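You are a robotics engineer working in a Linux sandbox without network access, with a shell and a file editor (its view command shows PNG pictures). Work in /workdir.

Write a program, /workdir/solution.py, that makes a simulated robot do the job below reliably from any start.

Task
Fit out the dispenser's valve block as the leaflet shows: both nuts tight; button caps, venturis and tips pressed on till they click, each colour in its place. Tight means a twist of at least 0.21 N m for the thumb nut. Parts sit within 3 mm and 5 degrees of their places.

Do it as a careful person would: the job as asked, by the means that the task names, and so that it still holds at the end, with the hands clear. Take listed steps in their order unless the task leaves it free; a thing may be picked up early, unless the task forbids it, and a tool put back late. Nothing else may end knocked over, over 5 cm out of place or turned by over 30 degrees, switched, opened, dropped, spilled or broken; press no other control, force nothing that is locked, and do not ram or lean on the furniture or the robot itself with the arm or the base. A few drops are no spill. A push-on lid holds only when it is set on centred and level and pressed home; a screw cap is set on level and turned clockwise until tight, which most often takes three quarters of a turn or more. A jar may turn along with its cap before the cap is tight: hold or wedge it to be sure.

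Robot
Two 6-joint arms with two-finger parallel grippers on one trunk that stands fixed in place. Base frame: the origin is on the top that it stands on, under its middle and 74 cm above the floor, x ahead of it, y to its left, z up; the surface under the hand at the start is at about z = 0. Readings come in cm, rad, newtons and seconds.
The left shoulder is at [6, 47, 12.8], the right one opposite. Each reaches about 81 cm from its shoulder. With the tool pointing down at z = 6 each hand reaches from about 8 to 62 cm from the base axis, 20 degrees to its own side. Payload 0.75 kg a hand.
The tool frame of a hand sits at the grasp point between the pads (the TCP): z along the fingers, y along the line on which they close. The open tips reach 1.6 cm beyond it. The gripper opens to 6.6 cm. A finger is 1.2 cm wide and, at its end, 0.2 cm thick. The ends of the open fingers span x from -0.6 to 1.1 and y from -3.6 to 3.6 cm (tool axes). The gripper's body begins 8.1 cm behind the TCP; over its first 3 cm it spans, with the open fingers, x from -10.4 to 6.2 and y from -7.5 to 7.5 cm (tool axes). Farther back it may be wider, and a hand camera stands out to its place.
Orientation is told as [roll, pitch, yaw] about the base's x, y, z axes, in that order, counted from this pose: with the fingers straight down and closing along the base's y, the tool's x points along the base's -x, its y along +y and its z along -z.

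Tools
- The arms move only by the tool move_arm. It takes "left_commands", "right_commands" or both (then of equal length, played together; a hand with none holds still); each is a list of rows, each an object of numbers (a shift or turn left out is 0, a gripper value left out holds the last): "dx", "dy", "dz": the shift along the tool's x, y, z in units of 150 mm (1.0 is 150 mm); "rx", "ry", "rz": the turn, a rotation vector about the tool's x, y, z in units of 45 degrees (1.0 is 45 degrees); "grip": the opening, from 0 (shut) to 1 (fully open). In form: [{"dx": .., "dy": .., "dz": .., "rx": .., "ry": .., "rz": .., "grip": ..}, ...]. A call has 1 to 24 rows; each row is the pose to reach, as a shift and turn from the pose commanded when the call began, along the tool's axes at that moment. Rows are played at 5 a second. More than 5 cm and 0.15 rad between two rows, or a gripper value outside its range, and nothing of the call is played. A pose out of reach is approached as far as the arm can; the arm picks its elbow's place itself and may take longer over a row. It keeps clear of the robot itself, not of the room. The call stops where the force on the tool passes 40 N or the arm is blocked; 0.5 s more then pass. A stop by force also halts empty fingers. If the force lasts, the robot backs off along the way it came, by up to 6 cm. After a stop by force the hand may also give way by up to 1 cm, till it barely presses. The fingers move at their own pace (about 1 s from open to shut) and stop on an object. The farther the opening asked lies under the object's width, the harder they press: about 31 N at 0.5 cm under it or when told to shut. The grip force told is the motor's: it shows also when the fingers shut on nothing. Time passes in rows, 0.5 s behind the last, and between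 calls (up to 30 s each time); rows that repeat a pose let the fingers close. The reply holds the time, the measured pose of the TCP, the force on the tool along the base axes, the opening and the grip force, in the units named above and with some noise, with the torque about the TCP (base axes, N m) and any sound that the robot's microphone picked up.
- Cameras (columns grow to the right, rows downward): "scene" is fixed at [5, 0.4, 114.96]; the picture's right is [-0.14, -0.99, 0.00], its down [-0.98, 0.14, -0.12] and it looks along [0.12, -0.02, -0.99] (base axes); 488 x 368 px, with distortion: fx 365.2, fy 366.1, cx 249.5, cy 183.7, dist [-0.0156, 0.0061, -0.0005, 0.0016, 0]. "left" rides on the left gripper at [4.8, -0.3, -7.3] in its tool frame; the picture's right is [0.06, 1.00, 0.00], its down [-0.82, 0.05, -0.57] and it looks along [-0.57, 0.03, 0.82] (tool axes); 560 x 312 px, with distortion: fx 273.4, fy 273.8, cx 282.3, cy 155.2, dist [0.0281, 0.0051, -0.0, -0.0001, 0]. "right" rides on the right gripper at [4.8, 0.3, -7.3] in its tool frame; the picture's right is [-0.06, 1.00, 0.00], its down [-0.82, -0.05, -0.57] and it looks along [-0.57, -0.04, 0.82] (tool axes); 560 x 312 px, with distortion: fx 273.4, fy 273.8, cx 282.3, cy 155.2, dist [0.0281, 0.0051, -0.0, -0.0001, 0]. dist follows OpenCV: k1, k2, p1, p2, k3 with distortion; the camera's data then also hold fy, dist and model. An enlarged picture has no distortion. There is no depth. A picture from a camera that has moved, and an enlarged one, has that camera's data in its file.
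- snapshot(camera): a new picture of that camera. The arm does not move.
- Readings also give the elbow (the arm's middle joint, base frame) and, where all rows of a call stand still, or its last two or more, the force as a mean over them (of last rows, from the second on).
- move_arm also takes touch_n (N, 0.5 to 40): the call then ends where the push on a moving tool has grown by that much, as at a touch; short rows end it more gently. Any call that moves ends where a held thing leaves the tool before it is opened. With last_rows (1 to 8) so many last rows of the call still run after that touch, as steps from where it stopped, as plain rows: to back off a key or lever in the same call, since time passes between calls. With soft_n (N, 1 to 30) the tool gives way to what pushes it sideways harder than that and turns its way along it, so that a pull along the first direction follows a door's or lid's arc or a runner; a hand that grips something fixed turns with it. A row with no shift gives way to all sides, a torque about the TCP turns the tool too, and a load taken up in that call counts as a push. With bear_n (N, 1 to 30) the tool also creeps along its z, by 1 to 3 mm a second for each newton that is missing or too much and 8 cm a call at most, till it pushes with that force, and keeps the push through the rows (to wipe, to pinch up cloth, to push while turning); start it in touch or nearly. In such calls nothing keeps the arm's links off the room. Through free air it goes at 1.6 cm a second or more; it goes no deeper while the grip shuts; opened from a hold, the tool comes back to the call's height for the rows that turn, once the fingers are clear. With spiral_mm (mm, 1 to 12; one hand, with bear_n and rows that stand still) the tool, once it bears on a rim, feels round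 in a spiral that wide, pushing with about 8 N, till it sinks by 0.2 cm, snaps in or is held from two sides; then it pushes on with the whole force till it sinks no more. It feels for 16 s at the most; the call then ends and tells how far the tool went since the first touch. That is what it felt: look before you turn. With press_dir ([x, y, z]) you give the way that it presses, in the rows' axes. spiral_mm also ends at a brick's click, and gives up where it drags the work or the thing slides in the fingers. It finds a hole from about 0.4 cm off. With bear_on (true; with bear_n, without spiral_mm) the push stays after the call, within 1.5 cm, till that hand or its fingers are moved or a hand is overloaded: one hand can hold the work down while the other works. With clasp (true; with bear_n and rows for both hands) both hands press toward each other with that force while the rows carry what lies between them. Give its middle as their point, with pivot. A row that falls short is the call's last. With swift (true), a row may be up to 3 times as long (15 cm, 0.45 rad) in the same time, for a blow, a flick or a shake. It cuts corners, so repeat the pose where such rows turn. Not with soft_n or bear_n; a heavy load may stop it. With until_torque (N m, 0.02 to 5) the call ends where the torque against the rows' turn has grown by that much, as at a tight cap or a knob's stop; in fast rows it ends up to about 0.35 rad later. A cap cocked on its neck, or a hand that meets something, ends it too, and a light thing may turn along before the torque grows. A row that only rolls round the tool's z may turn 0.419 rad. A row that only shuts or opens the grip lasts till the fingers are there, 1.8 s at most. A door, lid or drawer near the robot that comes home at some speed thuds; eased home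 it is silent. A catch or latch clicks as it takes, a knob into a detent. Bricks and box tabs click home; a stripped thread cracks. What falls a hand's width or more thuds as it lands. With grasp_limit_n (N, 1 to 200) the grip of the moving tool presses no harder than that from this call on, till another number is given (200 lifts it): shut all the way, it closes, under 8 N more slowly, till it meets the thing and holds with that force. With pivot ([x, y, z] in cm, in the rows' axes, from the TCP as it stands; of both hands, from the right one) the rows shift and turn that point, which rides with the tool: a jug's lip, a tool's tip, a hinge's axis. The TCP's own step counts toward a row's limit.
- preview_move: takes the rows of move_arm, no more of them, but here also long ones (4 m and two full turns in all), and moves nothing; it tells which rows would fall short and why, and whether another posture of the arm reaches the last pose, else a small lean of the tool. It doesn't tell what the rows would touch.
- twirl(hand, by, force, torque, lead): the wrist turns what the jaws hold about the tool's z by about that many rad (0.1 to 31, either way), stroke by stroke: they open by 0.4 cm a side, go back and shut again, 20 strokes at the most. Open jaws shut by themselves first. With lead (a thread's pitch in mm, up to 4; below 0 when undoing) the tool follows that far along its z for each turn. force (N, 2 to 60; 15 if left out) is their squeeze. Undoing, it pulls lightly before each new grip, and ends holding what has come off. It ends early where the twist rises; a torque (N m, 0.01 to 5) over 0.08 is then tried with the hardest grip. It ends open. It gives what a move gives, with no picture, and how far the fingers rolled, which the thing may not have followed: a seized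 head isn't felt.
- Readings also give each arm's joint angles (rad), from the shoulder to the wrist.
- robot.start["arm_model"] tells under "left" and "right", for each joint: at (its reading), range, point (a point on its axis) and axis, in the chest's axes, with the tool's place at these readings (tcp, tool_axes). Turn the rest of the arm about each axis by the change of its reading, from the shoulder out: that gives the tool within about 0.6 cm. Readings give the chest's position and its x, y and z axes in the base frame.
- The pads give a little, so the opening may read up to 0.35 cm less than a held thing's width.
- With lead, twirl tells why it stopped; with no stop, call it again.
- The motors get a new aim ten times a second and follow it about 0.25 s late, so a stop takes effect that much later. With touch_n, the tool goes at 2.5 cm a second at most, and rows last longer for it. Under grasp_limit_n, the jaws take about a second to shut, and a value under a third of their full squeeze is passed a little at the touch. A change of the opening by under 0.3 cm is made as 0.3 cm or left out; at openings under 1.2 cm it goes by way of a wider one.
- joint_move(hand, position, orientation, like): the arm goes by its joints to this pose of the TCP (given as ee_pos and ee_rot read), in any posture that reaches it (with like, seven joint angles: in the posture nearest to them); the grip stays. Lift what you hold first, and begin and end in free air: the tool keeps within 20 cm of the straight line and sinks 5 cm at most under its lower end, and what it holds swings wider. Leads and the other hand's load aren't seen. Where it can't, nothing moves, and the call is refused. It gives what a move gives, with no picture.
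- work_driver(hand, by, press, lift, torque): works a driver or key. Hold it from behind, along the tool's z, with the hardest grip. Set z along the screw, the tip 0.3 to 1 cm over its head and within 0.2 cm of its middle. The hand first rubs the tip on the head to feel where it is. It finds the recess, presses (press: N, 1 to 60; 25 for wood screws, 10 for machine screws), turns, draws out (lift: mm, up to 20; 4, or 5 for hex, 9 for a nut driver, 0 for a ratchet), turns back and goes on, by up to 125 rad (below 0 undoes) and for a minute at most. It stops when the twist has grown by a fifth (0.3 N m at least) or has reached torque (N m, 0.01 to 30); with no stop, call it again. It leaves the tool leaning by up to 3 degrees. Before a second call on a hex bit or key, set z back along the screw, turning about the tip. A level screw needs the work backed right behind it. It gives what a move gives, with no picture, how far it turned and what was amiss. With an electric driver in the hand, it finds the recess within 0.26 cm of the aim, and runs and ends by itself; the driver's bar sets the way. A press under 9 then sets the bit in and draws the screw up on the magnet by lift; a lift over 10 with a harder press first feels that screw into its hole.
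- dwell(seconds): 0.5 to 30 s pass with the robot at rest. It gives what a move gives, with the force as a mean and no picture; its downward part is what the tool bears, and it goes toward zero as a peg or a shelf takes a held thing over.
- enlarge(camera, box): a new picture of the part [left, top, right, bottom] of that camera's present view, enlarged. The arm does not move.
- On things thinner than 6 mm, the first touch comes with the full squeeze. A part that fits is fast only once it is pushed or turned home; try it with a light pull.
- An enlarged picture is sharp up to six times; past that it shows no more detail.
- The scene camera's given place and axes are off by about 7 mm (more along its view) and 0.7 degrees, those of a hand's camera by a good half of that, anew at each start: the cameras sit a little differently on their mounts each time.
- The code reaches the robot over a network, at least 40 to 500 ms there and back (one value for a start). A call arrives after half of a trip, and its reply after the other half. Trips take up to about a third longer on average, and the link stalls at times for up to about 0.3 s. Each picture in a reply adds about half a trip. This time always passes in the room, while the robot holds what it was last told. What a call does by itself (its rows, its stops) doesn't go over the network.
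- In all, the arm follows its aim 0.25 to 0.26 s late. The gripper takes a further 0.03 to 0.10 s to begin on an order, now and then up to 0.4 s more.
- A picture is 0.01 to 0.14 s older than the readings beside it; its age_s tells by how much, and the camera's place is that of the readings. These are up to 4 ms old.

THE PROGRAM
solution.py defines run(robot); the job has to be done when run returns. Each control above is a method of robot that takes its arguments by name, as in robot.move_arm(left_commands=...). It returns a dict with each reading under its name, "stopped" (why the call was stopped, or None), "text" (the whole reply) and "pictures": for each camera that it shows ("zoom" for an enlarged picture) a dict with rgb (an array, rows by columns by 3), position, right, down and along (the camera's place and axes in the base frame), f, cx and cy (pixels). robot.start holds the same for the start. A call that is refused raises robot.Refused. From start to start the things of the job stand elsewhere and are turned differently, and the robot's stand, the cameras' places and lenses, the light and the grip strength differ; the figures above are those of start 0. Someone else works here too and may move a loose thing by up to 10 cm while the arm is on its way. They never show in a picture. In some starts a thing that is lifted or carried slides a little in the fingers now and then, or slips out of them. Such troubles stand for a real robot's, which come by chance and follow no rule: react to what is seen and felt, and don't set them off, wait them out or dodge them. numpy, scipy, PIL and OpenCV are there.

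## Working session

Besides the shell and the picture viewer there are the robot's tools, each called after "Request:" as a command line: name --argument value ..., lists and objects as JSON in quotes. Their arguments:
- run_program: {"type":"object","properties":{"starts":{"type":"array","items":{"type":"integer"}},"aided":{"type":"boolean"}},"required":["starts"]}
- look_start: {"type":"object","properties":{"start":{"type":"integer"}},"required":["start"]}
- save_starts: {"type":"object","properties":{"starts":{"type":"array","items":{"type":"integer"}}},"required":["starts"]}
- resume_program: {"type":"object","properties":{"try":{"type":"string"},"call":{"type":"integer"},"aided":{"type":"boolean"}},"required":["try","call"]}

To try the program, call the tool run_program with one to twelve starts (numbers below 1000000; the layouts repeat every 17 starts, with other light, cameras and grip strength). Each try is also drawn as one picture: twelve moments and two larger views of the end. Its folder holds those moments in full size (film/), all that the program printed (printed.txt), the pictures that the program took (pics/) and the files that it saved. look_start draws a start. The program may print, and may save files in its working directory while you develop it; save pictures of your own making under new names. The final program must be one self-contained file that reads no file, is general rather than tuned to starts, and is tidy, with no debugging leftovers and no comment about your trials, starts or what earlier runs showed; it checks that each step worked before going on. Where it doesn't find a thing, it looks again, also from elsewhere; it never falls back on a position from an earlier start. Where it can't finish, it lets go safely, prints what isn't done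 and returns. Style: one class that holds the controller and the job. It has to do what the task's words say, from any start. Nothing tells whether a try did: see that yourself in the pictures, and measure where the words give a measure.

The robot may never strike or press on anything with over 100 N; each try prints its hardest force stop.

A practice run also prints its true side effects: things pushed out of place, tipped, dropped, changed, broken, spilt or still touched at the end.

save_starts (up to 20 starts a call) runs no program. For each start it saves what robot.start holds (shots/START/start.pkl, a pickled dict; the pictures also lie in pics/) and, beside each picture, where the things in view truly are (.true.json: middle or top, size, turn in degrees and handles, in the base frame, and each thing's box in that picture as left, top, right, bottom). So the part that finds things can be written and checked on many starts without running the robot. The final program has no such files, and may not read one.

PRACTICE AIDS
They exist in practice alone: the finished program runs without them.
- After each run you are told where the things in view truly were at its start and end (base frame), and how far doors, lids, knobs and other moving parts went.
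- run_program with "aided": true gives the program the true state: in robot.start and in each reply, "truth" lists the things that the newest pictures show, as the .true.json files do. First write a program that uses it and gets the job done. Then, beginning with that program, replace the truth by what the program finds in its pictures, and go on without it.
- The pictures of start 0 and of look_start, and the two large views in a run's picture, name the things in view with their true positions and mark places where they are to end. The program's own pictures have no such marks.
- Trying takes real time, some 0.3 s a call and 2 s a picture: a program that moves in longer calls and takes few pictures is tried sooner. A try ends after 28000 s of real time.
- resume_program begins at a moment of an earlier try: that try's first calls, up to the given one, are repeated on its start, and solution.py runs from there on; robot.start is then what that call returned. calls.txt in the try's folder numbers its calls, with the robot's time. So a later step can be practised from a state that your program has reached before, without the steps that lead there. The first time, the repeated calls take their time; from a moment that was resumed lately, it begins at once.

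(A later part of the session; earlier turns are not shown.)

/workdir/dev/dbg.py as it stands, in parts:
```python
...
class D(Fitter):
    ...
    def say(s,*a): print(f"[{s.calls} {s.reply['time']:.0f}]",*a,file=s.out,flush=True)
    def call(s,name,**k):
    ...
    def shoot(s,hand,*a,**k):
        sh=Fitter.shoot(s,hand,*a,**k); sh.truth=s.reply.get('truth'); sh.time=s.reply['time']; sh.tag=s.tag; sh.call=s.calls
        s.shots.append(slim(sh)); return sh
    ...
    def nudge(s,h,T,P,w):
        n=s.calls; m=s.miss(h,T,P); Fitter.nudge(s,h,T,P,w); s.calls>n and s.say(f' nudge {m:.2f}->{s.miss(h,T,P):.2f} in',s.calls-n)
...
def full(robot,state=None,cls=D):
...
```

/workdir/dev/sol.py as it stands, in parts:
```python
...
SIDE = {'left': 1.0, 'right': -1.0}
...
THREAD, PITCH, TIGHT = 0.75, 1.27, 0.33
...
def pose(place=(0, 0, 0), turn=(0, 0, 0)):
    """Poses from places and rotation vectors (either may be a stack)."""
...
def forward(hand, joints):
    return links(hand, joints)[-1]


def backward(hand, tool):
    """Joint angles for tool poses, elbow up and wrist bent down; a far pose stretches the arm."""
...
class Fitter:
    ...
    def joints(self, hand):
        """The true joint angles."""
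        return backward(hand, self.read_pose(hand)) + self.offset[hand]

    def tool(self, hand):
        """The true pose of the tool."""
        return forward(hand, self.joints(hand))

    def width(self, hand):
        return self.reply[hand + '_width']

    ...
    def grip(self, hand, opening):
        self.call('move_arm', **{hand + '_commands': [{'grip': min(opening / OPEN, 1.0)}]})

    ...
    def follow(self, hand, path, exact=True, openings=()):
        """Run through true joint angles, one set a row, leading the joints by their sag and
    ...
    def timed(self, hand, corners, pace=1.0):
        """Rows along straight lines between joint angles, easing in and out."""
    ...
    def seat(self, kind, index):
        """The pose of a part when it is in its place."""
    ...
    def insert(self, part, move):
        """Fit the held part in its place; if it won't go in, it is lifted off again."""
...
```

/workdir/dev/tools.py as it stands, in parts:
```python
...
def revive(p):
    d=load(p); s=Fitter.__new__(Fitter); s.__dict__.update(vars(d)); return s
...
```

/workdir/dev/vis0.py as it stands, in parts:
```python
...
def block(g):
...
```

```bash
cd /workdir; grep -n -m1 "STEP nut" runs/027_start15/log.txt; awk '/STEP nut/{f=1} f' runs/027_start15/log.txt | cut -c1-190 | head -90
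```

```text
98:[255 450] STEP nut
[255 450] STEP nut
[255 450] checkpoint nut real 248
[255 450] EXAMINE nut/black[ 39.2 -20.    0.8]^:0.83
[259 460] revise - [] + []
[259 460]  identify True nut/black[ 39.  -19.9   0.7]^:0.83 [-0.2   0.12 -0.01] [0.89, 0.5, 0.4]
[259 460] PLAN nut/black[ 39.  -19.9   0.7]^:0.83 right 0.1 0 open 4.0 way 0 turn 0 put 0 [ 31.75 -15.95   7.68] [0. 0. 1.] 1 0.1s
[265 470] take held [0.78, 0.8, 0.71] [-0.05 -0.1   0.02] w 2.51 29.4 [0.5, 1.4, -1.1]
[268 474]  in hand [0.97] [ 0.01 -0.05  0.01] [ 0.24  0.35 -0.31] w 2.51
[268 474]  block 0.68 214 [-0.01 -0.01 -0.  ] [-0.   -0.08 -0.03]
[271 476]  in hand [0.98] [ 0. -0.  0.] [0.07 0.09 0.2 ] w 2.51
[271 476]  block 0.7 195 [ 0.01 -0.03  0.02] [-0.05 -0.08 -0.06]
[273 480]  push 4 [-0.07  0.11 -0.05] [0.2, 0.3, -0.5] 2.51
[273 480] enter True 0.7
[274 578] TEXT twirl None fingers rolled: 20.595 / strokes: 7
[275 657] TEXT twirl it turns too hard, or the strokes slip, at about 0.16 N m fingers rolled: 2.985 / strokes: 3 / stopped: it turns too hard, or the strokes slip, at about 0.16 N m
[278 661]  let go [-0.9, -0.3, 1.1] [ 30.06 -17.54   7.76] [ 1.48  1.24 56.97]
[280 661]  block 0.71 163 [-0.01 -0.    0.05] [ 0.   -0.03 -0.09]
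[280 661]  on seat 0.8 243 0.19
[280 661] EXAMINE nut/black[ 31.8 -15.9   8.7]^:0.83
[285 666] revise - [] + []
[285 666]  identify True nut/black[ 31.8 -15.8   8.7]^:0.83 [ 0.02  0.   -0.  ] [0.87, 0.6]
[285 666] PLAN nut/black[ 31.8 -15.8   8.7]^:0.83 right 0.1 0 open 4.0 way 0 turn 0 put 0 [ 31.75 -15.95   7.68] [0. 0. 1.] 1 0.1s
[291 675] take held [0.93] [-0.07 -0.04 -0.02] w 2.5 29.2 [5.3, 5.0, -17.6]
[294 677]  in hand [0.48, 0.96] [-0.31 -0.    0.94] [ 0.72 -0.62 -0.41] w 2.5
[294 677] PLAN nut/black[ 31.7 -15.9   8.6]^:0.83 right 0.0 put 1 [ 31.75 -15.95   7.68] [0. 0. 1.] 1 0.0s
[295 678] TEXT move_arm stopped in row 4 (right hand): the held thing left the tool; the commanded pose is now the measured one stopped in row 4 (right hand): the held thing left the tool; t
[295 678] NOTE travel failed right [ 31.79 -16.02  12.61] [ 31.86 -16.15  12.5 ]
[295 678] SURVEY () {'place': array([ 31.86, -16.15,  12.5 ]), 'radius': 15}
[301 686] revise - [] + []
[301 686] surveyed 2 True 14
[301 686] EXAMINE nut/black[ 33.  -49.2   0.7]^:0.71
[304 690] revise - [] + []
[304 690]  identify True nut/black[ 32.8 -49.    0.6]^:0.71 [-0.2   0.13 -0.12] [0.8, 0.4]
[304 690] PLAN nut/black[ 32.8 -49.    0.6]^:0.71 right 0.1 0 open 4.0 way 0 turn 0 put 0 [ 31.75 -15.95   7.68] [0. 0. 1.] 1 0.1s
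[310 700] take held [0.71, 0.63, 0.67] [-0.07 -0.02 -0.11] w 2.5 28.8 [-0.4, -0.1, -2.2]
[313 704]  in hand [0.69, 0.69, 0.49, 0.36, 0.71, 0.62, 0.54, 0.49, 0.41, 0.49] [ 0.   -0.03  0.  ] [-0.17  0.13 -0.11] w 2.5
[313 704]  block 0.73 75 [-0.08  0.06 -0.07] [ 0.04 -0.08 -0.01]
[316 707]  in hand [0.7, 0.7, 0.48, 0.59, 0.67, 0.56, 0.58, 0.56, 0.42, 0.54] [-0.  0. -0.] [-0.14 -0.03 -0.09] w 2.5
[316 707]  block 0.78 73 [-0.02  0.06 -0.06] [ 0.05 -0.09 -0.02]
[318 715]  STIR 0.44-> [0.16 0.18 0.45] [1.1, 1.9, 6.5]
[319 721]  STIR 0.45-> [0.19 0.18 0.45] [1.4, 3.0, 8.1]
[319 721] enter False 1.55
[320 722] PLAN nut/black[ 32.8 -49.1   0.5]^:0.71 right 0.0 put 0 [ 31.75 -15.95   7.68] [0. 0. 1.] 1 0.0s
[323 724]  in hand [0.67, 0.68, 0.44, 0.6, 0.67, 0.54, 0.45, 0.56, 0.4, 0.53] [-0.01  0.   -0.01] [-0.36 -0.35  0.09] w 2.5
[323 724]  block 0.79 74 [-0.04  0.04 -0.06] [ 0.01 -0.1   0.01]
[325 732]  STIR 0.41-> [0.12 0.15 0.42] [0.7, 0.1, 7.6]
[326 738]  STIR 0.42-> [0.17 0.19 0.41] [1.9, 2.0, 9.3]
[326 738] enter False 1.51
[327 739] PLAN nut/black[ 32.8 -49.1   0.5]^:0.71 right 0.0 put 1 [ 31.75 -15.95   7.68] [0. 0. 1.] 1 0.0s
[330 741]  in hand [0.71, 0.72, 0.48, 0.59, 0.68, 0.72, 0.5, 0.52, 0.46, 0.53] [-0.01 -0.   -0.  ] [-0.34 -0.24  0.31] w 2.5
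[330 741]  block 0.7 82 [-0.01  0.07 -0.04] [ 0.02 -0.11  0.05]
[333 743]  in hand [0.67, 0.67, 0.36, 0.43, 0.67, 0.66, 0.5, 0.43, 0.45, 0.51] [-0.  0. -0.] [-0.09 -0.08 -0.13] w 2.5
[333 743]  block 0.7 78 [-0.04  0.02 -0.04] [ 0.01 -0.13  0.04]
[336 746]  in hand [0.71, 0.71, 0.43, 0.4, 0.69, 0.71, 0.53, 0.46, 0.44, 0.55] [-0.  0. -0.] [0.03 0.07 0.  ] w 2.5
[336 746]  block 0.69 81 [-0.06  0.06 -0.04] [ 0.   -0.04  0.01]
[338 754]  STIR 0.40-> [0.18 0.17 0.41] [2.0, 2.6, 8.9]
[339 759]  STIR 0.41-> [0.18 0.13 0.41] [1.0, 1.5, 7.2]
[339 759] enter False 1.51
[340 761] PLAN nut/black[ 32.8 -49.1   0.5]^:0.71 right 0.0 put 1 [ 31.75 -15.95   7.68] [0. 0. 1.] 1 0.0s
[343 763]  in hand [0.69, 0.68, 0.37, 0.41, 0.68, 0.68, 0.52, 0.47, 0.41, 0.52] [-0. -0. -0.] [-0.17 -0.2   0.13] w 2.5
[343 763]  block 0.74 82 [-0.02  0.03 -0.02] [ 0.03 -0.07  0.01]
[345 766]  nudge 0.12->0.06 in 1
[347 766]  in hand [0.69, 0.68, 0.42, 0.39, 0.69, 0.69, 0.47, 0.49, 0.42, 0.53] [-0. -0. -0.] [ 0.05 -0.03 -0.1 ] w 2.5
[347 766]  block 0.57 88 [-0.03  0.03 -0.03] [ 0.01 -0.1   0.01]
[349 775]  STIR 0.42-> [0.19 0.12 0.41] [-0.2, -0.6, 5.9]
[350 780]  STIR 0.41-> [0.26 0.12 0.4 ] [0.9, 1.9, 8.3]
[350 780] enter False 1.5
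[351 782] PLAN nut/black[ 32.8 -49.1   0.5]^:0.71 right 1.5 put 2 [ 44. -14.   0.] [0. 0. 1.] None 0.1s
[354 785]  in hand [0.68, 0.69, 0.36, 0.59, 0.66, 0.69, 0.51, 0.42, 0.37, 0.46] [-0. -0. -0.] [-0.05 -0.52 -0.11] w 2.5
[358 792]  let go [-0.9, -1.1, -0.4] [ 44.16 -14.04   0.08] [-0.16 -0.21 57.  ]
[360 792] put loose True [0.69] [ 0.2   0.06 -0.25]
[360 792] PLAN nut/black[ 44.2 -13.9   0.5]^:0.71 right 0.0 0 open 4.0 way 0 turn 0 put 0 [ 31.75 -15.95   7.68] [0. 0. 1.] 1 0.1s
[366 800]  nudge 0.16->0.06 in 2
[368 803] take held [0.69, 0.6, 0.68] [-0.01  0.02 -0.02] w 2.5 28.7 [0.8, 1.6, -0.3]
[371 806]  in hand [0.68, 0.69, 0.48, 0.58, 0.66, 0.68, 0.46, 0.47, 0.4, 0.51] [-0.01  0.04 -0.01] [-0.3   0.16  0.14] w 2.5
[371 806]  block 0.72 75 [-0.05  0.07 -0.06] [ 0.02 -0.09 -0.01]
[374 808]  in hand [0.69, 0.69, 0.44, 0.4, 0.66, 0.69, 0.51, 0.45, 0.41, 0.54] [0. 0. 0.] [-0.13  0.02 -0.1 ] w 2.5
[374 808]  block 0.76 78 [-0.06  0.02 -0.02] [ 0.05 -0.11  0.03]
[376 816]  STIR 0.37-> [0.22 0.1  0.37] [0.3, 0.6, 7.7]
[377 822]  STIR 0.37-> [0.24 0.11 0.36] [2.3, 1.3, 8.4]
[377 822] enter False 1.46
[378 823] PLAN nut/black[ 44.2 -13.9   0.5]^:0.71 right 0.0 put 1 [ 31.75 -15.95   7.68] [0. 0. 1.] 1 0.0s
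[381 825]  in hand [0.69, 0.7, 0.46, 0.42, 0.67, 0.54, 0.55, 0.49, 0.44, 0.51] [-0.  0. -0.] [-0.11 -0.16 -0.01] w 2.5
[381 825]  block 0.78 77 [-0.08 -0.   -0.02] [ 0.05 -0.08  0.05]
[384 828]  in hand [0.68, 0.68, 0.5, 0.42, 0.68, 0.68, 0.56, 0.48, 0.46, 0.51] [-0.01  0.   -0.  ] [ 0.03 -0.33  0.01] w 2.5
[384 828]  block 0.74 77 [-0.05  0.05 -0.04] [ 0.02 -0.08 -0.01]
[386 836]  STIR 0.41-> [0.15 0.05 0.4 ] [1.2, 1.6, 8.8]
[387 841]  STIR 0.40-> [0.17 0.04 0.4 ] [0.9, -0.1, 7.3]
[387 841] enter False 1.5
[388 843] PLAN nut/black[ 44.2 -13.9   0.5]^:0.71 right 0.0 put 1 [ 31.75 -15.95   7.68] [0. 0. 1.] 1 0.0s
```

```bash
cd /workdir; grep -H "TEXT twirl" runs/02[3-7]*/log.txt | cut -c1-230; grep -c . runs/027_start15/log.txt
```

```text
runs/023_start0/log.txt:[184 480] TEXT twirl the twist at the wrist rose to the torque asked for fingers rolled: 7.173 / strokes: 5 / stopped: the twist at the wrist rose to the torque asked for
runs/023_start0/log.txt:[186 526] TEXT twirl the grip shut on nothing fingers rolled: 1.658 / strokes: 4 / stopped: the grip shut on nothing
runs/024_start0/log.txt:[257 485] TEXT twirl None fingers rolled: 18.326 / strokes: 7
runs/024_start0/log.txt:[258 546] TEXT twirl None fingers rolled: 15.708 / strokes: 6
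runs/024_start0/log.txt:[259 584] TEXT twirl the twist at the wrist rose to the torque asked for fingers rolled: 5.55 / strokes: 4 / stopped: the twist at the wrist rose to the torque asked for
runs/024_start0/log.txt:[323 743] TEXT twirl None fingers rolled: 16.232 / strokes: 6
runs/024_start0/log.txt:[324 805] TEXT twirl None fingers rolled: 15.708 / strokes: 6
runs/024_start0/log.txt:[325 862] TEXT twirl the twist at the wrist rose to the torque asked for fingers rolled: 7.278 / strokes: 5 / stopped: the twist at the wrist rose to the torque asked for
runs/026_start15/log.txt:[279 536] TEXT twirl None fingers rolled: 14.312 / strokes: 6
runs/026_start15/log.txt:[280 599] TEXT twirl None fingers rolled: 15.708 / strokes: 6
runs/026_start15/log.txt:[281 647] TEXT twirl the twist at the wrist rose to the torque asked for fingers rolled: 8.133 / strokes: 5 / stopped: the twist at the wrist rose to the torque asked for
runs/026_start15/log.txt:[349 798] TEXT twirl None fingers rolled: 19.199 / strokes: 7
runs/026_start15/log.txt:[350 859] TEXT twirl None fingers rolled: 15.882 / strokes: 6
runs/026_start15/log.txt:[351 920] TEXT twirl None fingers rolled: 15.708 / strokes: 6
runs/026_start15/log.txt:[373 991] TEXT twirl the grip shut on nothing fingers rolled: 6.632 / strokes: 3 / stopped: the grip shut on nothing
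runs/026_start15/log.txt:[399 1082] TEXT twirl None fingers rolled: 19.199 / strokes: 7
runs/026_start15/log.txt:[400 1143] TEXT twirl None fingers rolled: 15.882 / strokes: 6
runs/026_start15/log.txt:[401 1205] TEXT twirl None fingers rolled: 15.708 / strokes: 6
runs/026_start15/log.txt:[420 1258] TEXT twirl the grip shut on nothing fingers rolled: 3.665 / strokes: 2 / stopped: the grip shut on nothing
runs/026_start15/log.txt:[485 1394] TEXT twirl None fingers rolled: 19.199 / strokes: 7
runs/026_start15/log.txt:[486 1454] TEXT twirl None fingers rolled: 15.882 / strokes: 6
runs/026_start15/log.txt:[487 1515] TEXT twirl None fingers rolled: 15.708 / strokes: 6
runs/026_start15/log.txt:[509 1556] TEXT twirl the grip shut on nothing fingers rolled: 0.0 / strokes: 0 / stopped: the grip shut on nothing
runs/026_start15/log.txt:[528 1638] TEXT twirl None fingers rolled: 19.199 / strokes: 7
runs/026_start15/log.txt:[529 1698] TEXT twirl None fingers rolled: 15.882 / strokes: 6
runs/026_start15/log.txt:[530 1760] TEXT twirl None fingers rolled: 15.708 / strokes: 6
runs/026_start15/log.txt:[561 1808] TEXT twirl the grip shut on nothing fingers rolled: 0.0 / strokes: 0 / stopped: the grip shut on nothing
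runs/026_start15/log.txt:[587 1898] TEXT twirl None fingers rolled: 19.199 / strokes: 7
runs/026_start15/log.txt:[588 1959] TEXT twirl None fingers rolled: 15.882 / strokes: 6
runs/026_start15/log.txt:[589 2020] TEXT twirl None fingers rolled: 15.708 / strokes: 6
runs/026_start15/log.txt:[611 2101] TEXT twirl the grip shut on nothing fingers rolled: 9.774 / strokes: 4 / stopped: the grip shut on nothing
runs/026_start15/log.txt:[635 2190] TEXT twirl None fingers rolled: 19.199 / strokes: 7
runs/026_start15/log.txt:[636 2252] TEXT twirl None fingers rolled: 15.882 / strokes: 6
runs/026_start15/log.txt:[637 2312] TEXT twirl None fingers rolled: 15.708 / strokes: 6
runs/026_start15/log.txt:[665 2376] TEXT twirl the grip shut on nothing fingers rolled: 3.491 / strokes: 2 / stopped: the grip shut on nothing
runs/026_start15/log.txt:[688 2462] TEXT twirl None fingers rolled: 19.199 / strokes: 7
runs/026_start15/log.txt:[689 2523] TEXT twirl None fingers rolled: 15.882 / strokes: 6
runs/026_start15/log.txt:[690 2584] TEXT twirl None fingers rolled: 15.708 / strokes: 6
runs/026_start15/log.txt:[712 2631] TEXT twirl the grip shut on nothing fingers rolled: 0.314 / strokes: 1 / stopped: the grip shut on nothing
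runs/026_start15/log.txt:[737 2721] TEXT twirl None fingers rolled: 19.199 / strokes: 7
runs/026_start15/log.txt:[738 2782] TEXT twirl None fingers rolled: 15.882 / strokes: 6
runs/026_start15/log.txt:[739 2843] TEXT twirl None fingers rolled: 15.708 / strokes: 6
runs/026_start15/log.txt:[761 2903] TEXT twirl the grip shut on nothing fingers rolled: 3.491 / strokes: 2 / stopped: the grip shut on nothing
runs/026_start15/log.txt:[780 2987] TEXT twirl None fingers rolled: 19.199 / strokes: 7
runs/026_start15/log.txt:[781 3048] TEXT twirl None fingers rolled: 15.708 / strokes: 6
runs/026_start15/log.txt:[782 3109] TEXT twirl None fingers rolled: 15.882 / strokes: 6
runs/026_start15/log.txt:[804 3194] TEXT twirl None fingers rolled: 12.915 / strokes: 5
runs/026_start15/log.txt:[805 3255] TEXT twirl None fingers rolled: 15.708 / strokes: 6
runs/026_start15/log.txt:[806 3316] TEXT twirl None fingers rolled: 15.882 / strokes: 6
runs/026_start15/log.txt:[834 3394] TEXT twirl the grip shut on nothing fingers rolled: 6.632 / strokes: 3 / stopped: the grip shut on nothing
runs/026_start15/log.txt:[857 3488] TEXT twirl None fingers rolled: 19.199 / strokes: 7
runs/026_start15/log.txt:[858 3548] TEXT twirl None fingers rolled: 15.882 / strokes: 6
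runs/026_start15/log.txt:[859 3609] TEXT twirl None fingers rolled: 15.708 / strokes: 6
runs/026_start15/log.txt:[886 3703] TEXT twirl None fingers rolled: 16.057 / strokes: 6
runs/026_start15/log.txt:[887 3765] TEXT twirl None fingers rolled: 15.708 / strokes: 6
runs/026_start15/log.txt:[888 3782] TEXT twirl the grip shut on nothing fingers rolled: 0.0 / strokes: 0 / stopped: the grip shut on nothing
runs/026_start15/log.txt:[909 3875] TEXT twirl None fingers rolled: 19.199 / strokes: 7
runs/026_start15/log.txt:[910 3936] TEXT twirl None fingers rolled: 15.882 / strokes: 6
runs/026_start15/log.txt:[911 3998] TEXT twirl None fingers rolled: 15.708 / strokes: 6
runs/026_start15/log.txt:[940 4042] TEXT twirl the grip shut on nothing fingers rolled: 0.0 / strokes: 0 / stopped: the grip shut on nothing
runs/026_start7/log.txt:[277 540] TEXT twirl None fingers rolled: 18.151 / strokes: 7
runs/026_start7/log.txt:[278 601] TEXT twirl None fingers rolled: 15.708 / strokes: 6
runs/026_start7/log.txt:[279 673] TEXT twirl the twist at the wrist rose to the torque asked for fingers rolled: 4.206 / strokes: 4 / stopped: the twist at the wrist rose to the torque asked for
runs/026_start7/log.txt:[341 818] TEXT twirl None fingers rolled: 16.057 / strokes: 6
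runs/026_start7/log.txt:[342 890] TEXT twirl None fingers rolled: 15.708 / strokes: 6
runs/026_start7/log.txt:[343 944] TEXT twirl the twist at the wrist rose to the torque asked for fingers rolled: 7.33 / strokes: 5 / stopped: the twist at the wrist rose to the torque asked for
runs/026_start8/log.txt:[406 731] TEXT twirl None fingers rolled: 16.581 / strokes: 6
runs/026_start8/log.txt:[407 792] TEXT twirl None fingers rolled: 15.708 / strokes: 6
runs/026_start8/log.txt:[408 829] TEXT twirl the twist at the wrist rose to the torque asked for fingers rolled: 5.725 / strokes: 4 / stopped: the twist at the wrist rose to the torque asked for
runs/026_start8/log.txt:[541 1107] TEXT twirl None fingers rolled: 19.548 / strokes: 7
runs/026_start8/log.txt:[542 1166] TEXT twirl None fingers rolled: 15.708 / strokes: 6
runs/026_start8/log.txt:[543 1207] TEXT twirl the twist at the wrist rose to the torque asked for fingers rolled: 3.142 / strokes: 4 / stopped: the twist at the wrist rose to the torque asked for
runs/027_start15/log.txt:[274 578] TEXT twirl None fingers rolled: 20.595 / strokes: 7
runs/027_start15/log.txt:[275 657] TEXT twirl it turns too hard, or the strokes slip, at about 0.16 N m fingers rolled: 2.985 / strokes: 3 / stopped: it turns too hard, or the strokes slip, at about 0.16 N m
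runs/027_start8/log.txt:[281 511] TEXT twirl None fingers rolled: 16.581 / strokes: 6
runs/027_start8/log.txt:[282 571] TEXT twirl None fingers rolled: 15.708 / strokes: 6
runs/027_start8/log.txt:[283 609] TEXT twirl the twist at the wrist rose to the torque asked for fingers rolled: 5.725 / strokes: 4 / stopped: the twist at the wrist rose to the torque asked for
runs/027_start8/log.txt:[367 802] TEXT twirl None fingers rolled: 19.548 / strokes: 7
runs/027_start8/log.txt:[368 864] TEXT twirl None fingers rolled: 15.708 / strokes: 6
runs/027_start8/log.txt:[369 888] TEXT twirl the twist at the wrist rose to the torque asked for fingers rolled: 2.478 / strokes: 3 / stopped: the twist at the wrist rose to the torque asked for
1385
```

View /workdir/runs/027_start15/film.png

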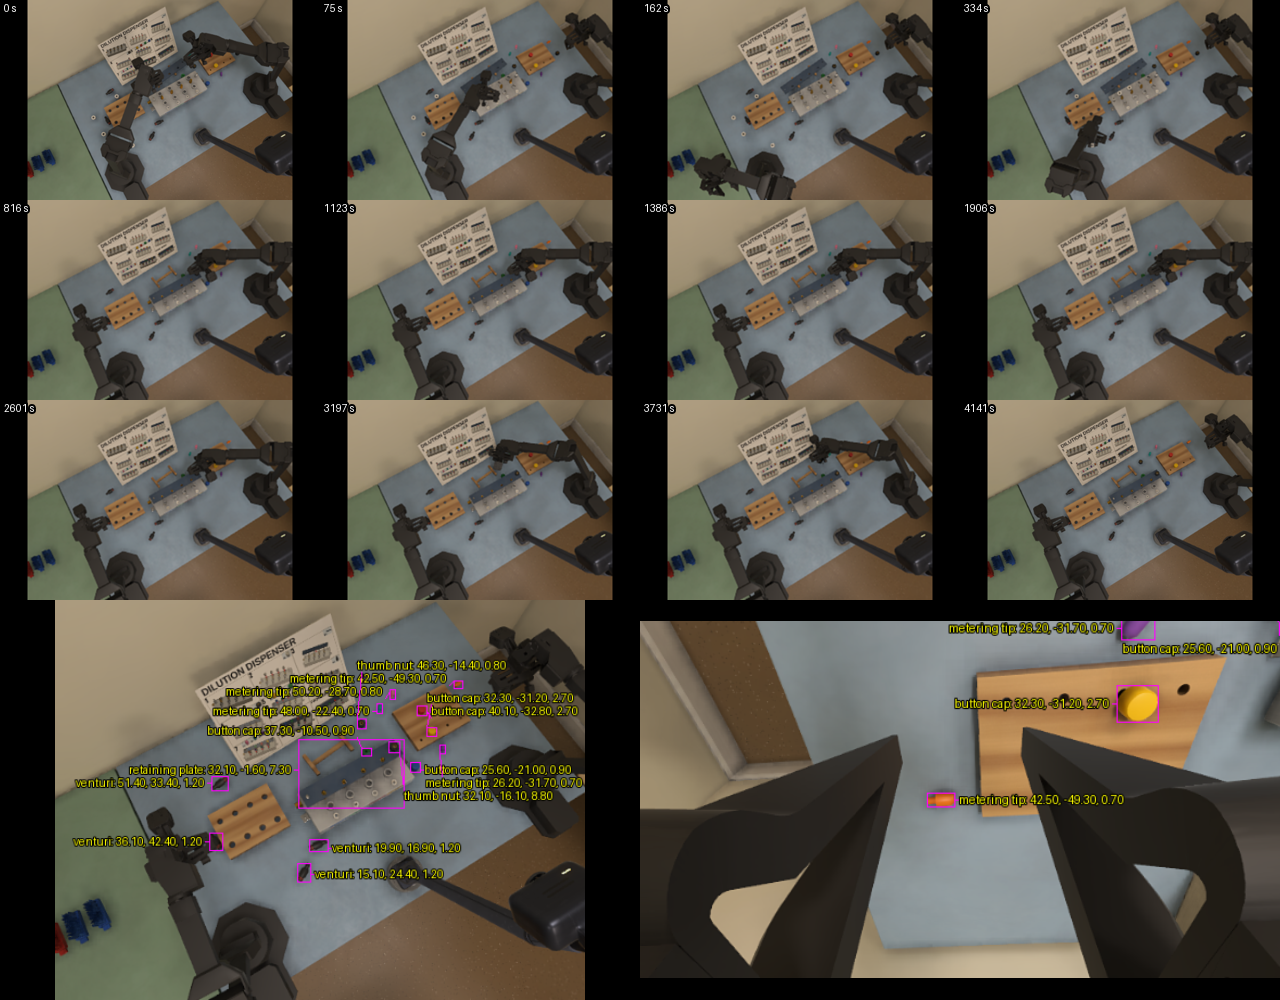

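```bash
cd /workdir; cat > tmp/tw.py <<'E'
import sys; sys.path.insert(0,'/workdir/dev')
from tools import *
for run in sys.argv[1:]:
    s=revive(run+'/D.pkl'); print('==',run)
    for i,l in enumerate(s.log):
        if l['name']=='twirl' and l['call']<420:
            h=l['args']['hand']
            for e in ([s.log[i-1]] if s.log[i-1]['name']!='twirl' else [])+[l]:
                r=e['reply']; s.reply=r; T=s.tool(h); k=int(T[1,3]<s.block[1,3]); S=s.seat('nut',k)
                p=(T@pose((0,0,1.05)))[:3,3]-S[:3,3]
                print(e['call'],e['name'][:5],h[0],round(r['time']),'pad',p.round(2),'z',(T[:3,2]*57.3).round(1)[:2],'q',np.round(s.joints(h),2),'F',r[h+'_contact_force'],'M',r[h+'_moment'],r[h+'_width'],r.get('fingers rolled') if e is l else '')
E
python tmp/tw.py 027_start15 026_start15 027_start8 026_start7 024_start0 | cut -c1-220; python dev/tools.py 027_start15 259 316
```

```text
== 027_start15
273 move_ r 480 pad [-0.03  0.36  1.57] z [-0.1  0.4] q [ 0.88  0.22  1.71  0.01  1.21 -0.7 ] F [0.2, 0.3, -0.5] M [0.03, -0.11, 0.02] 2.51 
274 twirl r 578 pad [0.04 1.1  0.77] z [-0.4  0.9] q [0.89 0.25 1.7  0.02 1.19 2.54] F [0.0, 0.7, 0.9] M [0.03, -0.07, 0.0] 6.6 20.595
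275 twirl r 657 pad [-1.44 -1.39  0.93] z [-1.3 -0.8] q [0.88 0.18 1.79 0.01 1.2  0.09] F [-0.9, -0.3, 1.1] M [0.02, -0.01, 0.01] 6.6 2.985
== 026_start15
278 move_ r 475 pad [0.27 0.03 1.67] z [-1.1  0.2] q [0.87 0.23 1.7  0.02 1.23 0.85] F [-1.1, -0.2, 2.3] M [0.02, -0.03, 0.01] 2.51 
279 twirl r 536 pad [ 0.04 -0.06  1.65] z [-1.  -0.3] q [0.87 0.22 1.7  0.01 1.23 2.57] F [1.3, 0.4, -0.6] M [0.02, 0.01, -0.03] 5.93 14.312
280 twirl r 599 pad [-0.04  0.21  1.47] z [-1.  -0.1] q [0.88 0.23 1.7  0.01 1.23 2.56] F [0.1, 0.1, 0.2] M [0.01, 0.05, 0.01] 3.94 15.708
281 twirl r 647 pad [ 0.26 -0.09  1.46] z [-1.3 -0.4] q [0.87 0.23 1.7  0.01 1.23 1.29] F [-1.4, -0.1, -0.2] M [0.06, -0.1, -0.01] 3.97 8.133
348 move_ l 735 pad [ 0.22 -0.08  1.83] z [-0.9 -0.2] q [0.91 0.28 1.61 0.02 1.26 0.91] F [0.3, -0.8, 0.4] M [-0.02, -0.03, 0.01] 2.5 
349 twirl l 798 pad [ 0.11 -0.21  1.57] z [-0.7 -0. ] q [ 0.92  0.29  1.61  0.01  1.25 -2.53] F [0.8, -1.9, 0.9] M [0.07, 0.03, 0.03] 3.92 19.199
350 twirl l 859 pad [-0.09 -0.05  1.58] z [-0.9  0.3] q [ 0.92  0.28  1.61  0.01  1.26 -2.68] F [0.0, 1.0, 0.1] M [0.0, 0.02, 0.02] 3.92 15.882
351 twirl l 920 pad [ 0.08 -0.13  1.65] z [-0.6  0.3] q [ 0.92  0.29  1.61  0.01  1.26 -2.65] F [1.0, -1.6, -0.7] M [0.05, 0.03, 0.01] 3.92 15.708
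372 move_ l 944 pad [-0.09 -0.04  1.66] z [-1.9 -0. ] q [ 0.91  0.29  1.61  0.03  1.27 -2.24] F [0.3, 0.6, 0.3] M [-0.09, -0.12, 0.03] 2.5 
373 twirl l 991 pad [ 0.18 -0.15  1.83] z [-2.2  0.1] q [0.91 0.3  1.59 0.03 1.28 0.56] F [-0.5, -0.3, 1.6] M [0.06, 0.05, 0.04] 1.76 6.632
398 move_ l 1019 pad [ 0.12 -0.01  1.51] z [-1.2  0.2] q [0.91 0.29 1.61 0.02 1.26 0.92] F [-0.3, -0.1, 0.6] M [-0.1, -0.08, -0.02] 2.5 
399 twirl l 1082 pad [0.04 0.03 1.42] z [-1.5  0.5] q [ 0.91  0.29  1.61  0.02  1.27 -2.54] F [0.4, -0.2, 1.4] M [0.01, 0.01, 0.02] 3.94 19.199
400 twirl l 1143 pad [ 0.01 -0.01  1.52] z [-1.6  0.7] q [ 0.91  0.29  1.6   0.02  1.27 -2.7 ] F [-1.2, 2.6, -0.6] M [-0.04, -0.05, -0.01] 3.92 15.882
401 twirl l 1205 pad [0.01 0.01 1.56] z [-1.5  0.7] q [ 0.92  0.29  1.6   0.01  1.27 -2.67] F [0.5, -1.0, 0.0] M [0.02, 0.01, 0.01] 3.92 15.708
== 027_start8
280 move_ r 450 pad [ 0.18 -0.17  1.74] z [ 0.1 -0.1] q [ 0.99 -0.08  2.08 -0.    1.13  1.78] F [1.4, 1.0, 3.2] M [-0.15, -0.08, 0.0] 2.52 
281 twirl r 511 pad [ 0.03 -0.04  1.22] z [-0.  -0.6] q [ 1.   -0.06  2.09 -0.01  1.12  2.61] F [0.8, 1.0, 0.2] M [-0.05, 0.06, 0.02] 4.03 16.581
282 twirl r 571 pad [-0.07 -0.02  0.72] z [-0.4 -0.7] q [ 1.   -0.05  2.09 -0.    1.11  2.57] F [0.0, 0.6, 0.0] M [-0.06, 0.01, 0.06] 3.93 15.708
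283 twirl r 609 pad [-0.24  0.01  0.66] z [-0.9 -1.1] q [ 1.   -0.05  2.09  0.    1.12  2.24] F [-1.3, -0.7, 0.7] M [-0.08, 0.05, -0.01] 3.99 5.725
366 move_ l 740 pad [ 0.25 -0.03  1.68] z [ 0.6 -0.4] q [ 1.16  0.27  1.63 -0.01  1.23  1.17] F [-0.1, -0.8, 0.4] M [-0.09, 0.03, 0.0] 2.52 
367 twirl l 802 pad [-0.11  0.02  1.26] z [0.3 0.2] q [ 1.17  0.27  1.64 -0.01  1.23 -2.63] F [1.4, -1.8, -0.4] M [-0.04, -0.07, -0.03] 4.03 19.548
368 twirl l 864 pad [-0.04 -0.03  0.58] z [0.1 0.3] q [ 1.17  0.29  1.64 -0.    1.21 -2.6 ] F [0.1, -1.3, 0.5] M [0.01, -0.06, 0.01] 3.93 15.708
369 twirl l 888 pad [0.15 0.04 0.68] z [-0.   0.6] q [ 1.16  0.29  1.64 -0.    1.23 -1.75] F [0.2, -0.8, 0.0] M [0.02, -0.01, -0.04] 3.95 2.478
== 026_start7
276 move_ r 468 pad [0.18 0.2  1.75] z [-0.4 -0.6] q [0.95 0.35 1.5  0.   1.3  0.15] F [1.4, 1.5, 1.3] M [0.08, -0.14, 0.01] 2.51 
277 twirl r 540 pad [0.   0.   0.65] z [-1.  -0.9] q [0.95 0.36 1.53 0.01 1.27 2.53] F [-2.0, 0.1, -0.6] M [0.14, 0.0, 0.0] 6.58 18.151
278 twirl r 601 pad [-0.35 -0.02  0.69] z [-1.4 -1.2] q [0.95 0.36 1.53 0.01 1.28 2.5 ] F [-1.0, 0.5, 0.5] M [-0.01, 0.0, 0.02] 3.92 15.708
279 twirl r 673 pad [-0.31  0.21  0.72] z [ 0.2 -0.7] q [ 0.96  0.35  1.54 -0.01  1.26 -1.69] F [-0.7, -0.5, 0.0] M [0.07, -0.06, -0.02] 6.57 4.206
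340 move_ l 752 pad [ 0.23 -0.04  1.74] z [-0.4  0. ] q [0.84 0.17 1.78 0.   1.2  0.83] F [0.1, -0.7, 2.0] M [-0.04, -0.18, -0.02] 2.51 
341 twirl l 818 pad [-0.14  0.    0.72] z [-0.6  0.8] q [ 0.85  0.18  1.8  -0.    1.18 -2.6 ] F [0.3, -0.2, -0.6] M [-0.09, -0.05, 0.03] 6.57 16.057
342 twirl l 890 pad [0.15 0.3  0.69] z [-0.7  1.2] q [ 0.84  0.18  1.79 -0.01  1.19 -2.59] F [0.8, 1.6, -0.3] M [0.12, 0.02, -0.02] 5.94 15.708
343 twirl l 944 pad [ 0.04 -0.31  0.67] z [-1.   0.8] q [ 0.84  0.19  1.78  0.    1.19 -0.58] F [1.6, 0.0, -0.1] M [-0.02, 0.01, 0.01] 5.96 7.33
== 024_start0
256 move_ r 423 pad [0.09 0.1  1.85] z [-0.3 -0.2] q [ 0.76  0.12  1.84  0.    1.19 -0.02] F [0.3, 1.3, 0.1] M [0.09, -0.15, 0.02] 2.49 
257 twirl r 485 pad [-0.01  0.08  1.54] z [-0.8 -0.6] q [0.76 0.13 1.84 0.   1.19 2.55] F [-0.2, 0.4, -0.4] M [-0.08, 0.0, -0.01] 3.93 18.326
258 twirl r 546 pad [-0.06  0.08  1.25] z [-0.9 -0.6] q [0.76 0.14 1.84 0.   1.18 2.52] F [-0.8, -1.2, -0.7] M [0.1, -0.04, 0.01] 3.93 15.708
259 twirl r 584 pad [ 0.12 -0.14  1.  ] z [-1.1 -1. ] q [0.76 0.14 1.84 0.   1.18 1.71] F [0.8, -0.2, 0.3] M [-0.04, -0.04, 0.05] 3.95 5.55
322 move_ l 674 pad [0.27 0.01 1.81] z [-0.4  0.1] q [0.96 0.45 1.34 0.01 1.35 0.95] F [1.3, -0.7, 0.2] M [0.01, 0.06, 0.04] 2.49 
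323 twirl l 743 pad [-0.11  0.13  1.92] z [-1.   0.9] q [ 0.96  0.45  1.34  0.01  1.37 -2.67] F [-1.4, 2.8, -0.8] M [-0.11, -0.03, -0.02] 6.59 16.232
324 twirl l 805 pad [-0.01 -0.05  1.73] z [-0.8  0.7] q [ 0.96  0.46  1.34  0.    1.36 -2.64] F [-0.2, 1.1, -0.8] M [-0.06, -0.07, 0.03] 3.93 15.708
325 twirl l 862 pad [-0.04  0.04  1.42] z [-1.2  1.2] q [ 0.96  0.47  1.33  0.01  1.37 -0.42] F [-0.2, -0.8, 0.3] M [0.08, 0.07, 0.02] 6.56 7.278
```

View /workdir/tmp/a.png

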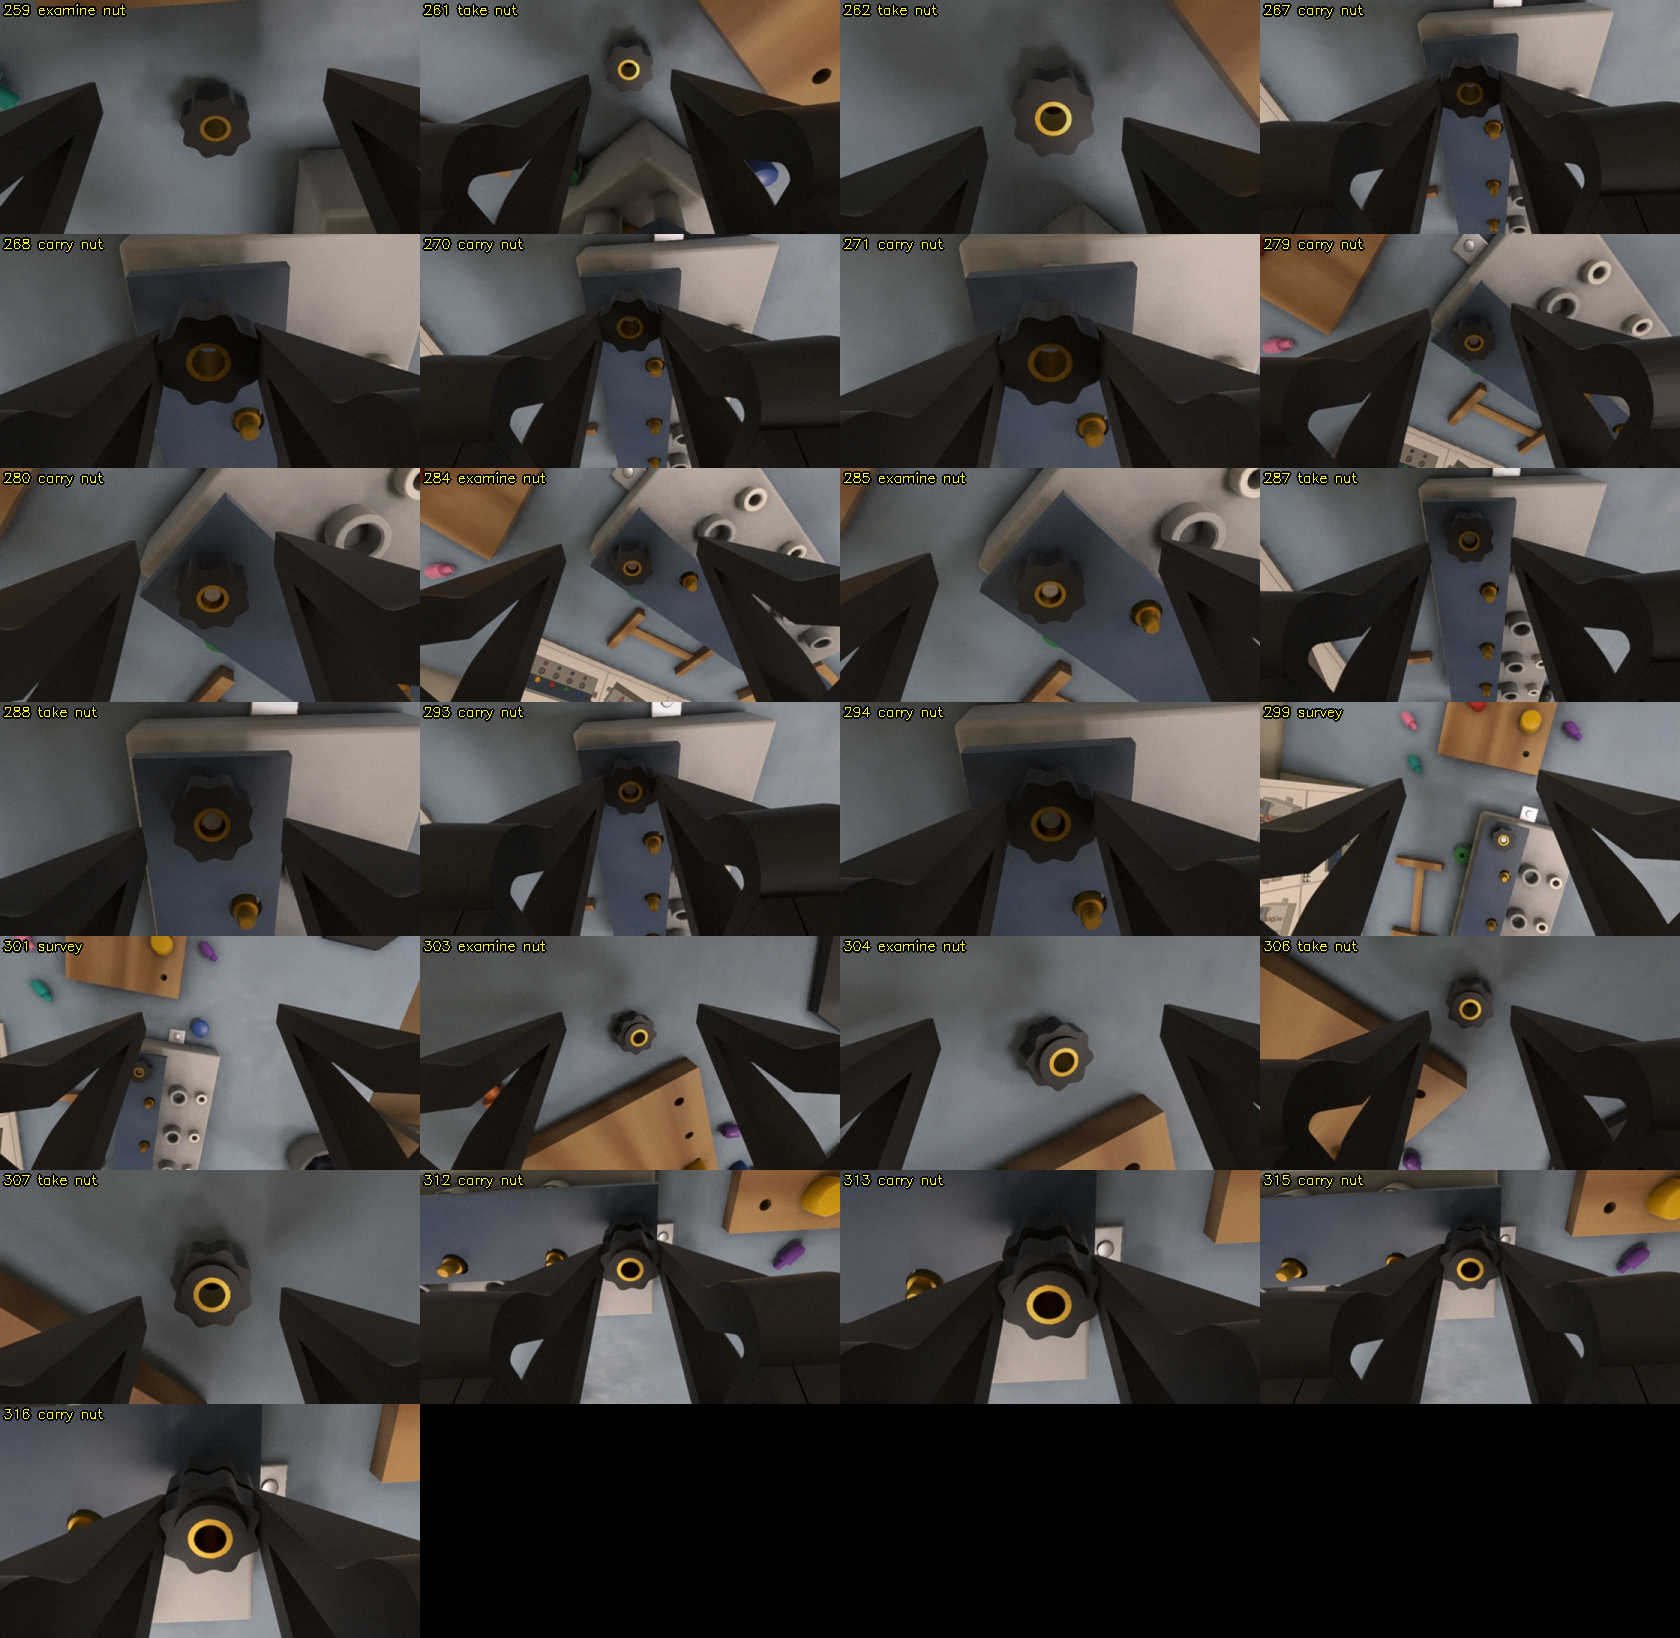

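```bash
cd /workdir; cat > solution.py <<'E'
import sys
sys.path.insert(0,'/workdir/dev')
from dbg import *
class Done(BaseException): pass
class X(D):
    def st(s,h,S,*a):
        T=s.tool(h); p=(T@pose((0,0,1.05)))[:3,3]-S[:3,3]
        s.say(*a,'pad',p,'q6',round(s.joints(h)[5],3),'aim',round(backward(h,s.aim[h])[5]+s.offset[h][5],3),'F',s.reply[h+'_contact_force'],'M',s.reply[h+'_moment'],s.width(h),s.reply[h+'_gripper_force'],[t['centre'] for t in s.reply.get('truth',[]) if 'nut' in t['name']])
    def roll(s,h,angle,n,dz=0,**k):
        rows=[dict(rz=angle*(i+1)/n/(np.pi/4),dz=dz*(i+1)/n/15) for i in range(n)]
        q=s.joints(h)[5]
        s.call('move_arm',**{h+'_commands':rows},**k)
        s.aim[h]=s.aim[h]@pose((0,0,dz),(0,0,angle))
        return not s.reply['stopped']
    def screw_down(s,h):
        part=s.held[h]; S=s.seat('nut',int(s.tool(h)[1,3]<s.block[1,3])); m=-SIDE[h]
        nut=s.tool(h)@part.in_hand; s.st(h,S,'start')
        s.grip(h,3.8)
        T=pose(nut[:3,3]+(0,0,0.8+1.05),(0,np.pi,0)); T=S@pose((0,0,THREAD+0.8+1.05),(0,np.pi,0))
        q=backward(h,T); q6=s.joints(h)[5]; q6-=m*np.pi/4*np.floor((m*q6+2.9)/(np.pi/4)); q[5]=q6
        s.follow(h,s.timed(h,[s.joints(h),q]))
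        T=forward(h,q); s.nudge(h,T,[(0,0,1)],0.07); s.st(h,S,'centred')
        for k in range(10):
            s.grip(h,0); s.st(h,S,'shut',k)
            if k<7:
                ok=s.roll(h,1.5*np.pi,24,0.127*0.75,until_torque=0.12); s.st(h,S,'turned')
            else:
                for j in range(12):
                    ok=s.roll(h,np.pi/8,8,0.127/16,until_torque=0.1); s.st(h,S,' slow')
                    if not ok: break
            if not ok: break
            s.grip(h,3.8); s.roll(h,-1.5*np.pi,12); s.st(h,S,'back')
        s.call('dwell',seconds=3); s.st(h,S,'dwell')
        for j in range(40):
            s.roll(h,0.04,2); s.st(h,S,' step',j)
            if j%8==7: s.call('dwell',seconds=3); s.st(h,S,'dwell')
        s.grip(h,4.5); s.shoot(h); s.st(h,S,'open')
        raise Done
def run(robot):
    try: full(robot,'/workdir/runs/027_start15/cp255.pkl',X)
    except Done: pass
E
```

```text
(no output)
```

Request:
resume_program --try "027_start15" --call 255 --aided true

```text
start 15: the program ran to its end; ended at 664 s after 115 calls; force stops 0; side effects: none; picture: runs/028_start15/film.png
truly, at the start (base frame, cm): inlet strainer middle [46.1, 31.0, 1.4], turned -72.0 degrees; inlet strainer middle [41.5, 48.6, 1.4], turned -16.0 degrees; inlet strainer middle [16.0, 36.3, 1.4], turned -163.0 degrees; inlet strainer middle [29.9, 47.7, 1.4], turned -11.0 degrees; retaining plate middle [43.3, -0.3, 1.8], turned -83.0 degrees; venturi middle [36.1, 42.4, 1.2], turned -174.0 degrees; metering tip middle [42.5, -49.3, 0.7], turned 3.0 degrees; button cap middle [25.6, -21.0, 0.9], turned -112.0 degrees; venturi middle [15.1, 24.4, 1.2], turned 31.0 degrees; metering tip middle [26.2, -31.7, 0.7], turned -125.0 degrees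; button cap middle [37.3, -10.5, 0.9], turned 95.0 degrees; venturi middle [19.9, 16.9, 1.2], turned 83.0 degrees; metering tip middle [48.0, -22.4, 0.7], turned -137.0 degrees; button cap middle [40.1, -32.8, 2.7], turned -87.0 degrees; venturi middle [51.4, 33.4, 1.2], turned -82.0 degrees; button cap middle [32.3, -31.2, 2.7], turned -68.0 degrees
truly, at the end (base frame, cm): inlet strainer middle [33.5, 8.4, 5.5], turned 30.0 degrees; retaining plate middle [32.1, -1.4, 7.3], turned -90.0 degrees; venturi middle [36.1, 42.4, 1.2], turned -174.0 degrees; metering tip middle [42.5, -49.3, 0.7], turned 3.0 degrees; button cap middle [25.6, -21.0, 0.9], turned -112.0 degrees; venturi middle [15.1, 24.4, 1.2], turned 31.0 degrees; metering tip middle [26.2, -31.7, 0.7], turned -125.0 degrees; button cap middle [37.3, -10.5, 0.9], turned 95.0 degrees; venturi middle [19.9, 16.9, 1.2], turned 83.0 degrees; metering tip middle [48.0, -22.4, 0.7], turned -137.0 degrees; venturi middle [51.4, 33.4, 1.2], turned -82.0 degrees; metering tip middle [50.2, -28.7, 0.8], turned 51.0 degrees; button cap middle [32.3, -31.2, 2.7], turned -68.0 degrees; thumb nut middle [32.1, -16.1, 8.4], turned 136.0 degrees; tip board middle [36.9, -34.8, 0.9], turned -90.0 degrees; plate rest middle [43.3, -0.3, 0.7], turned -83.0 degrees
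```

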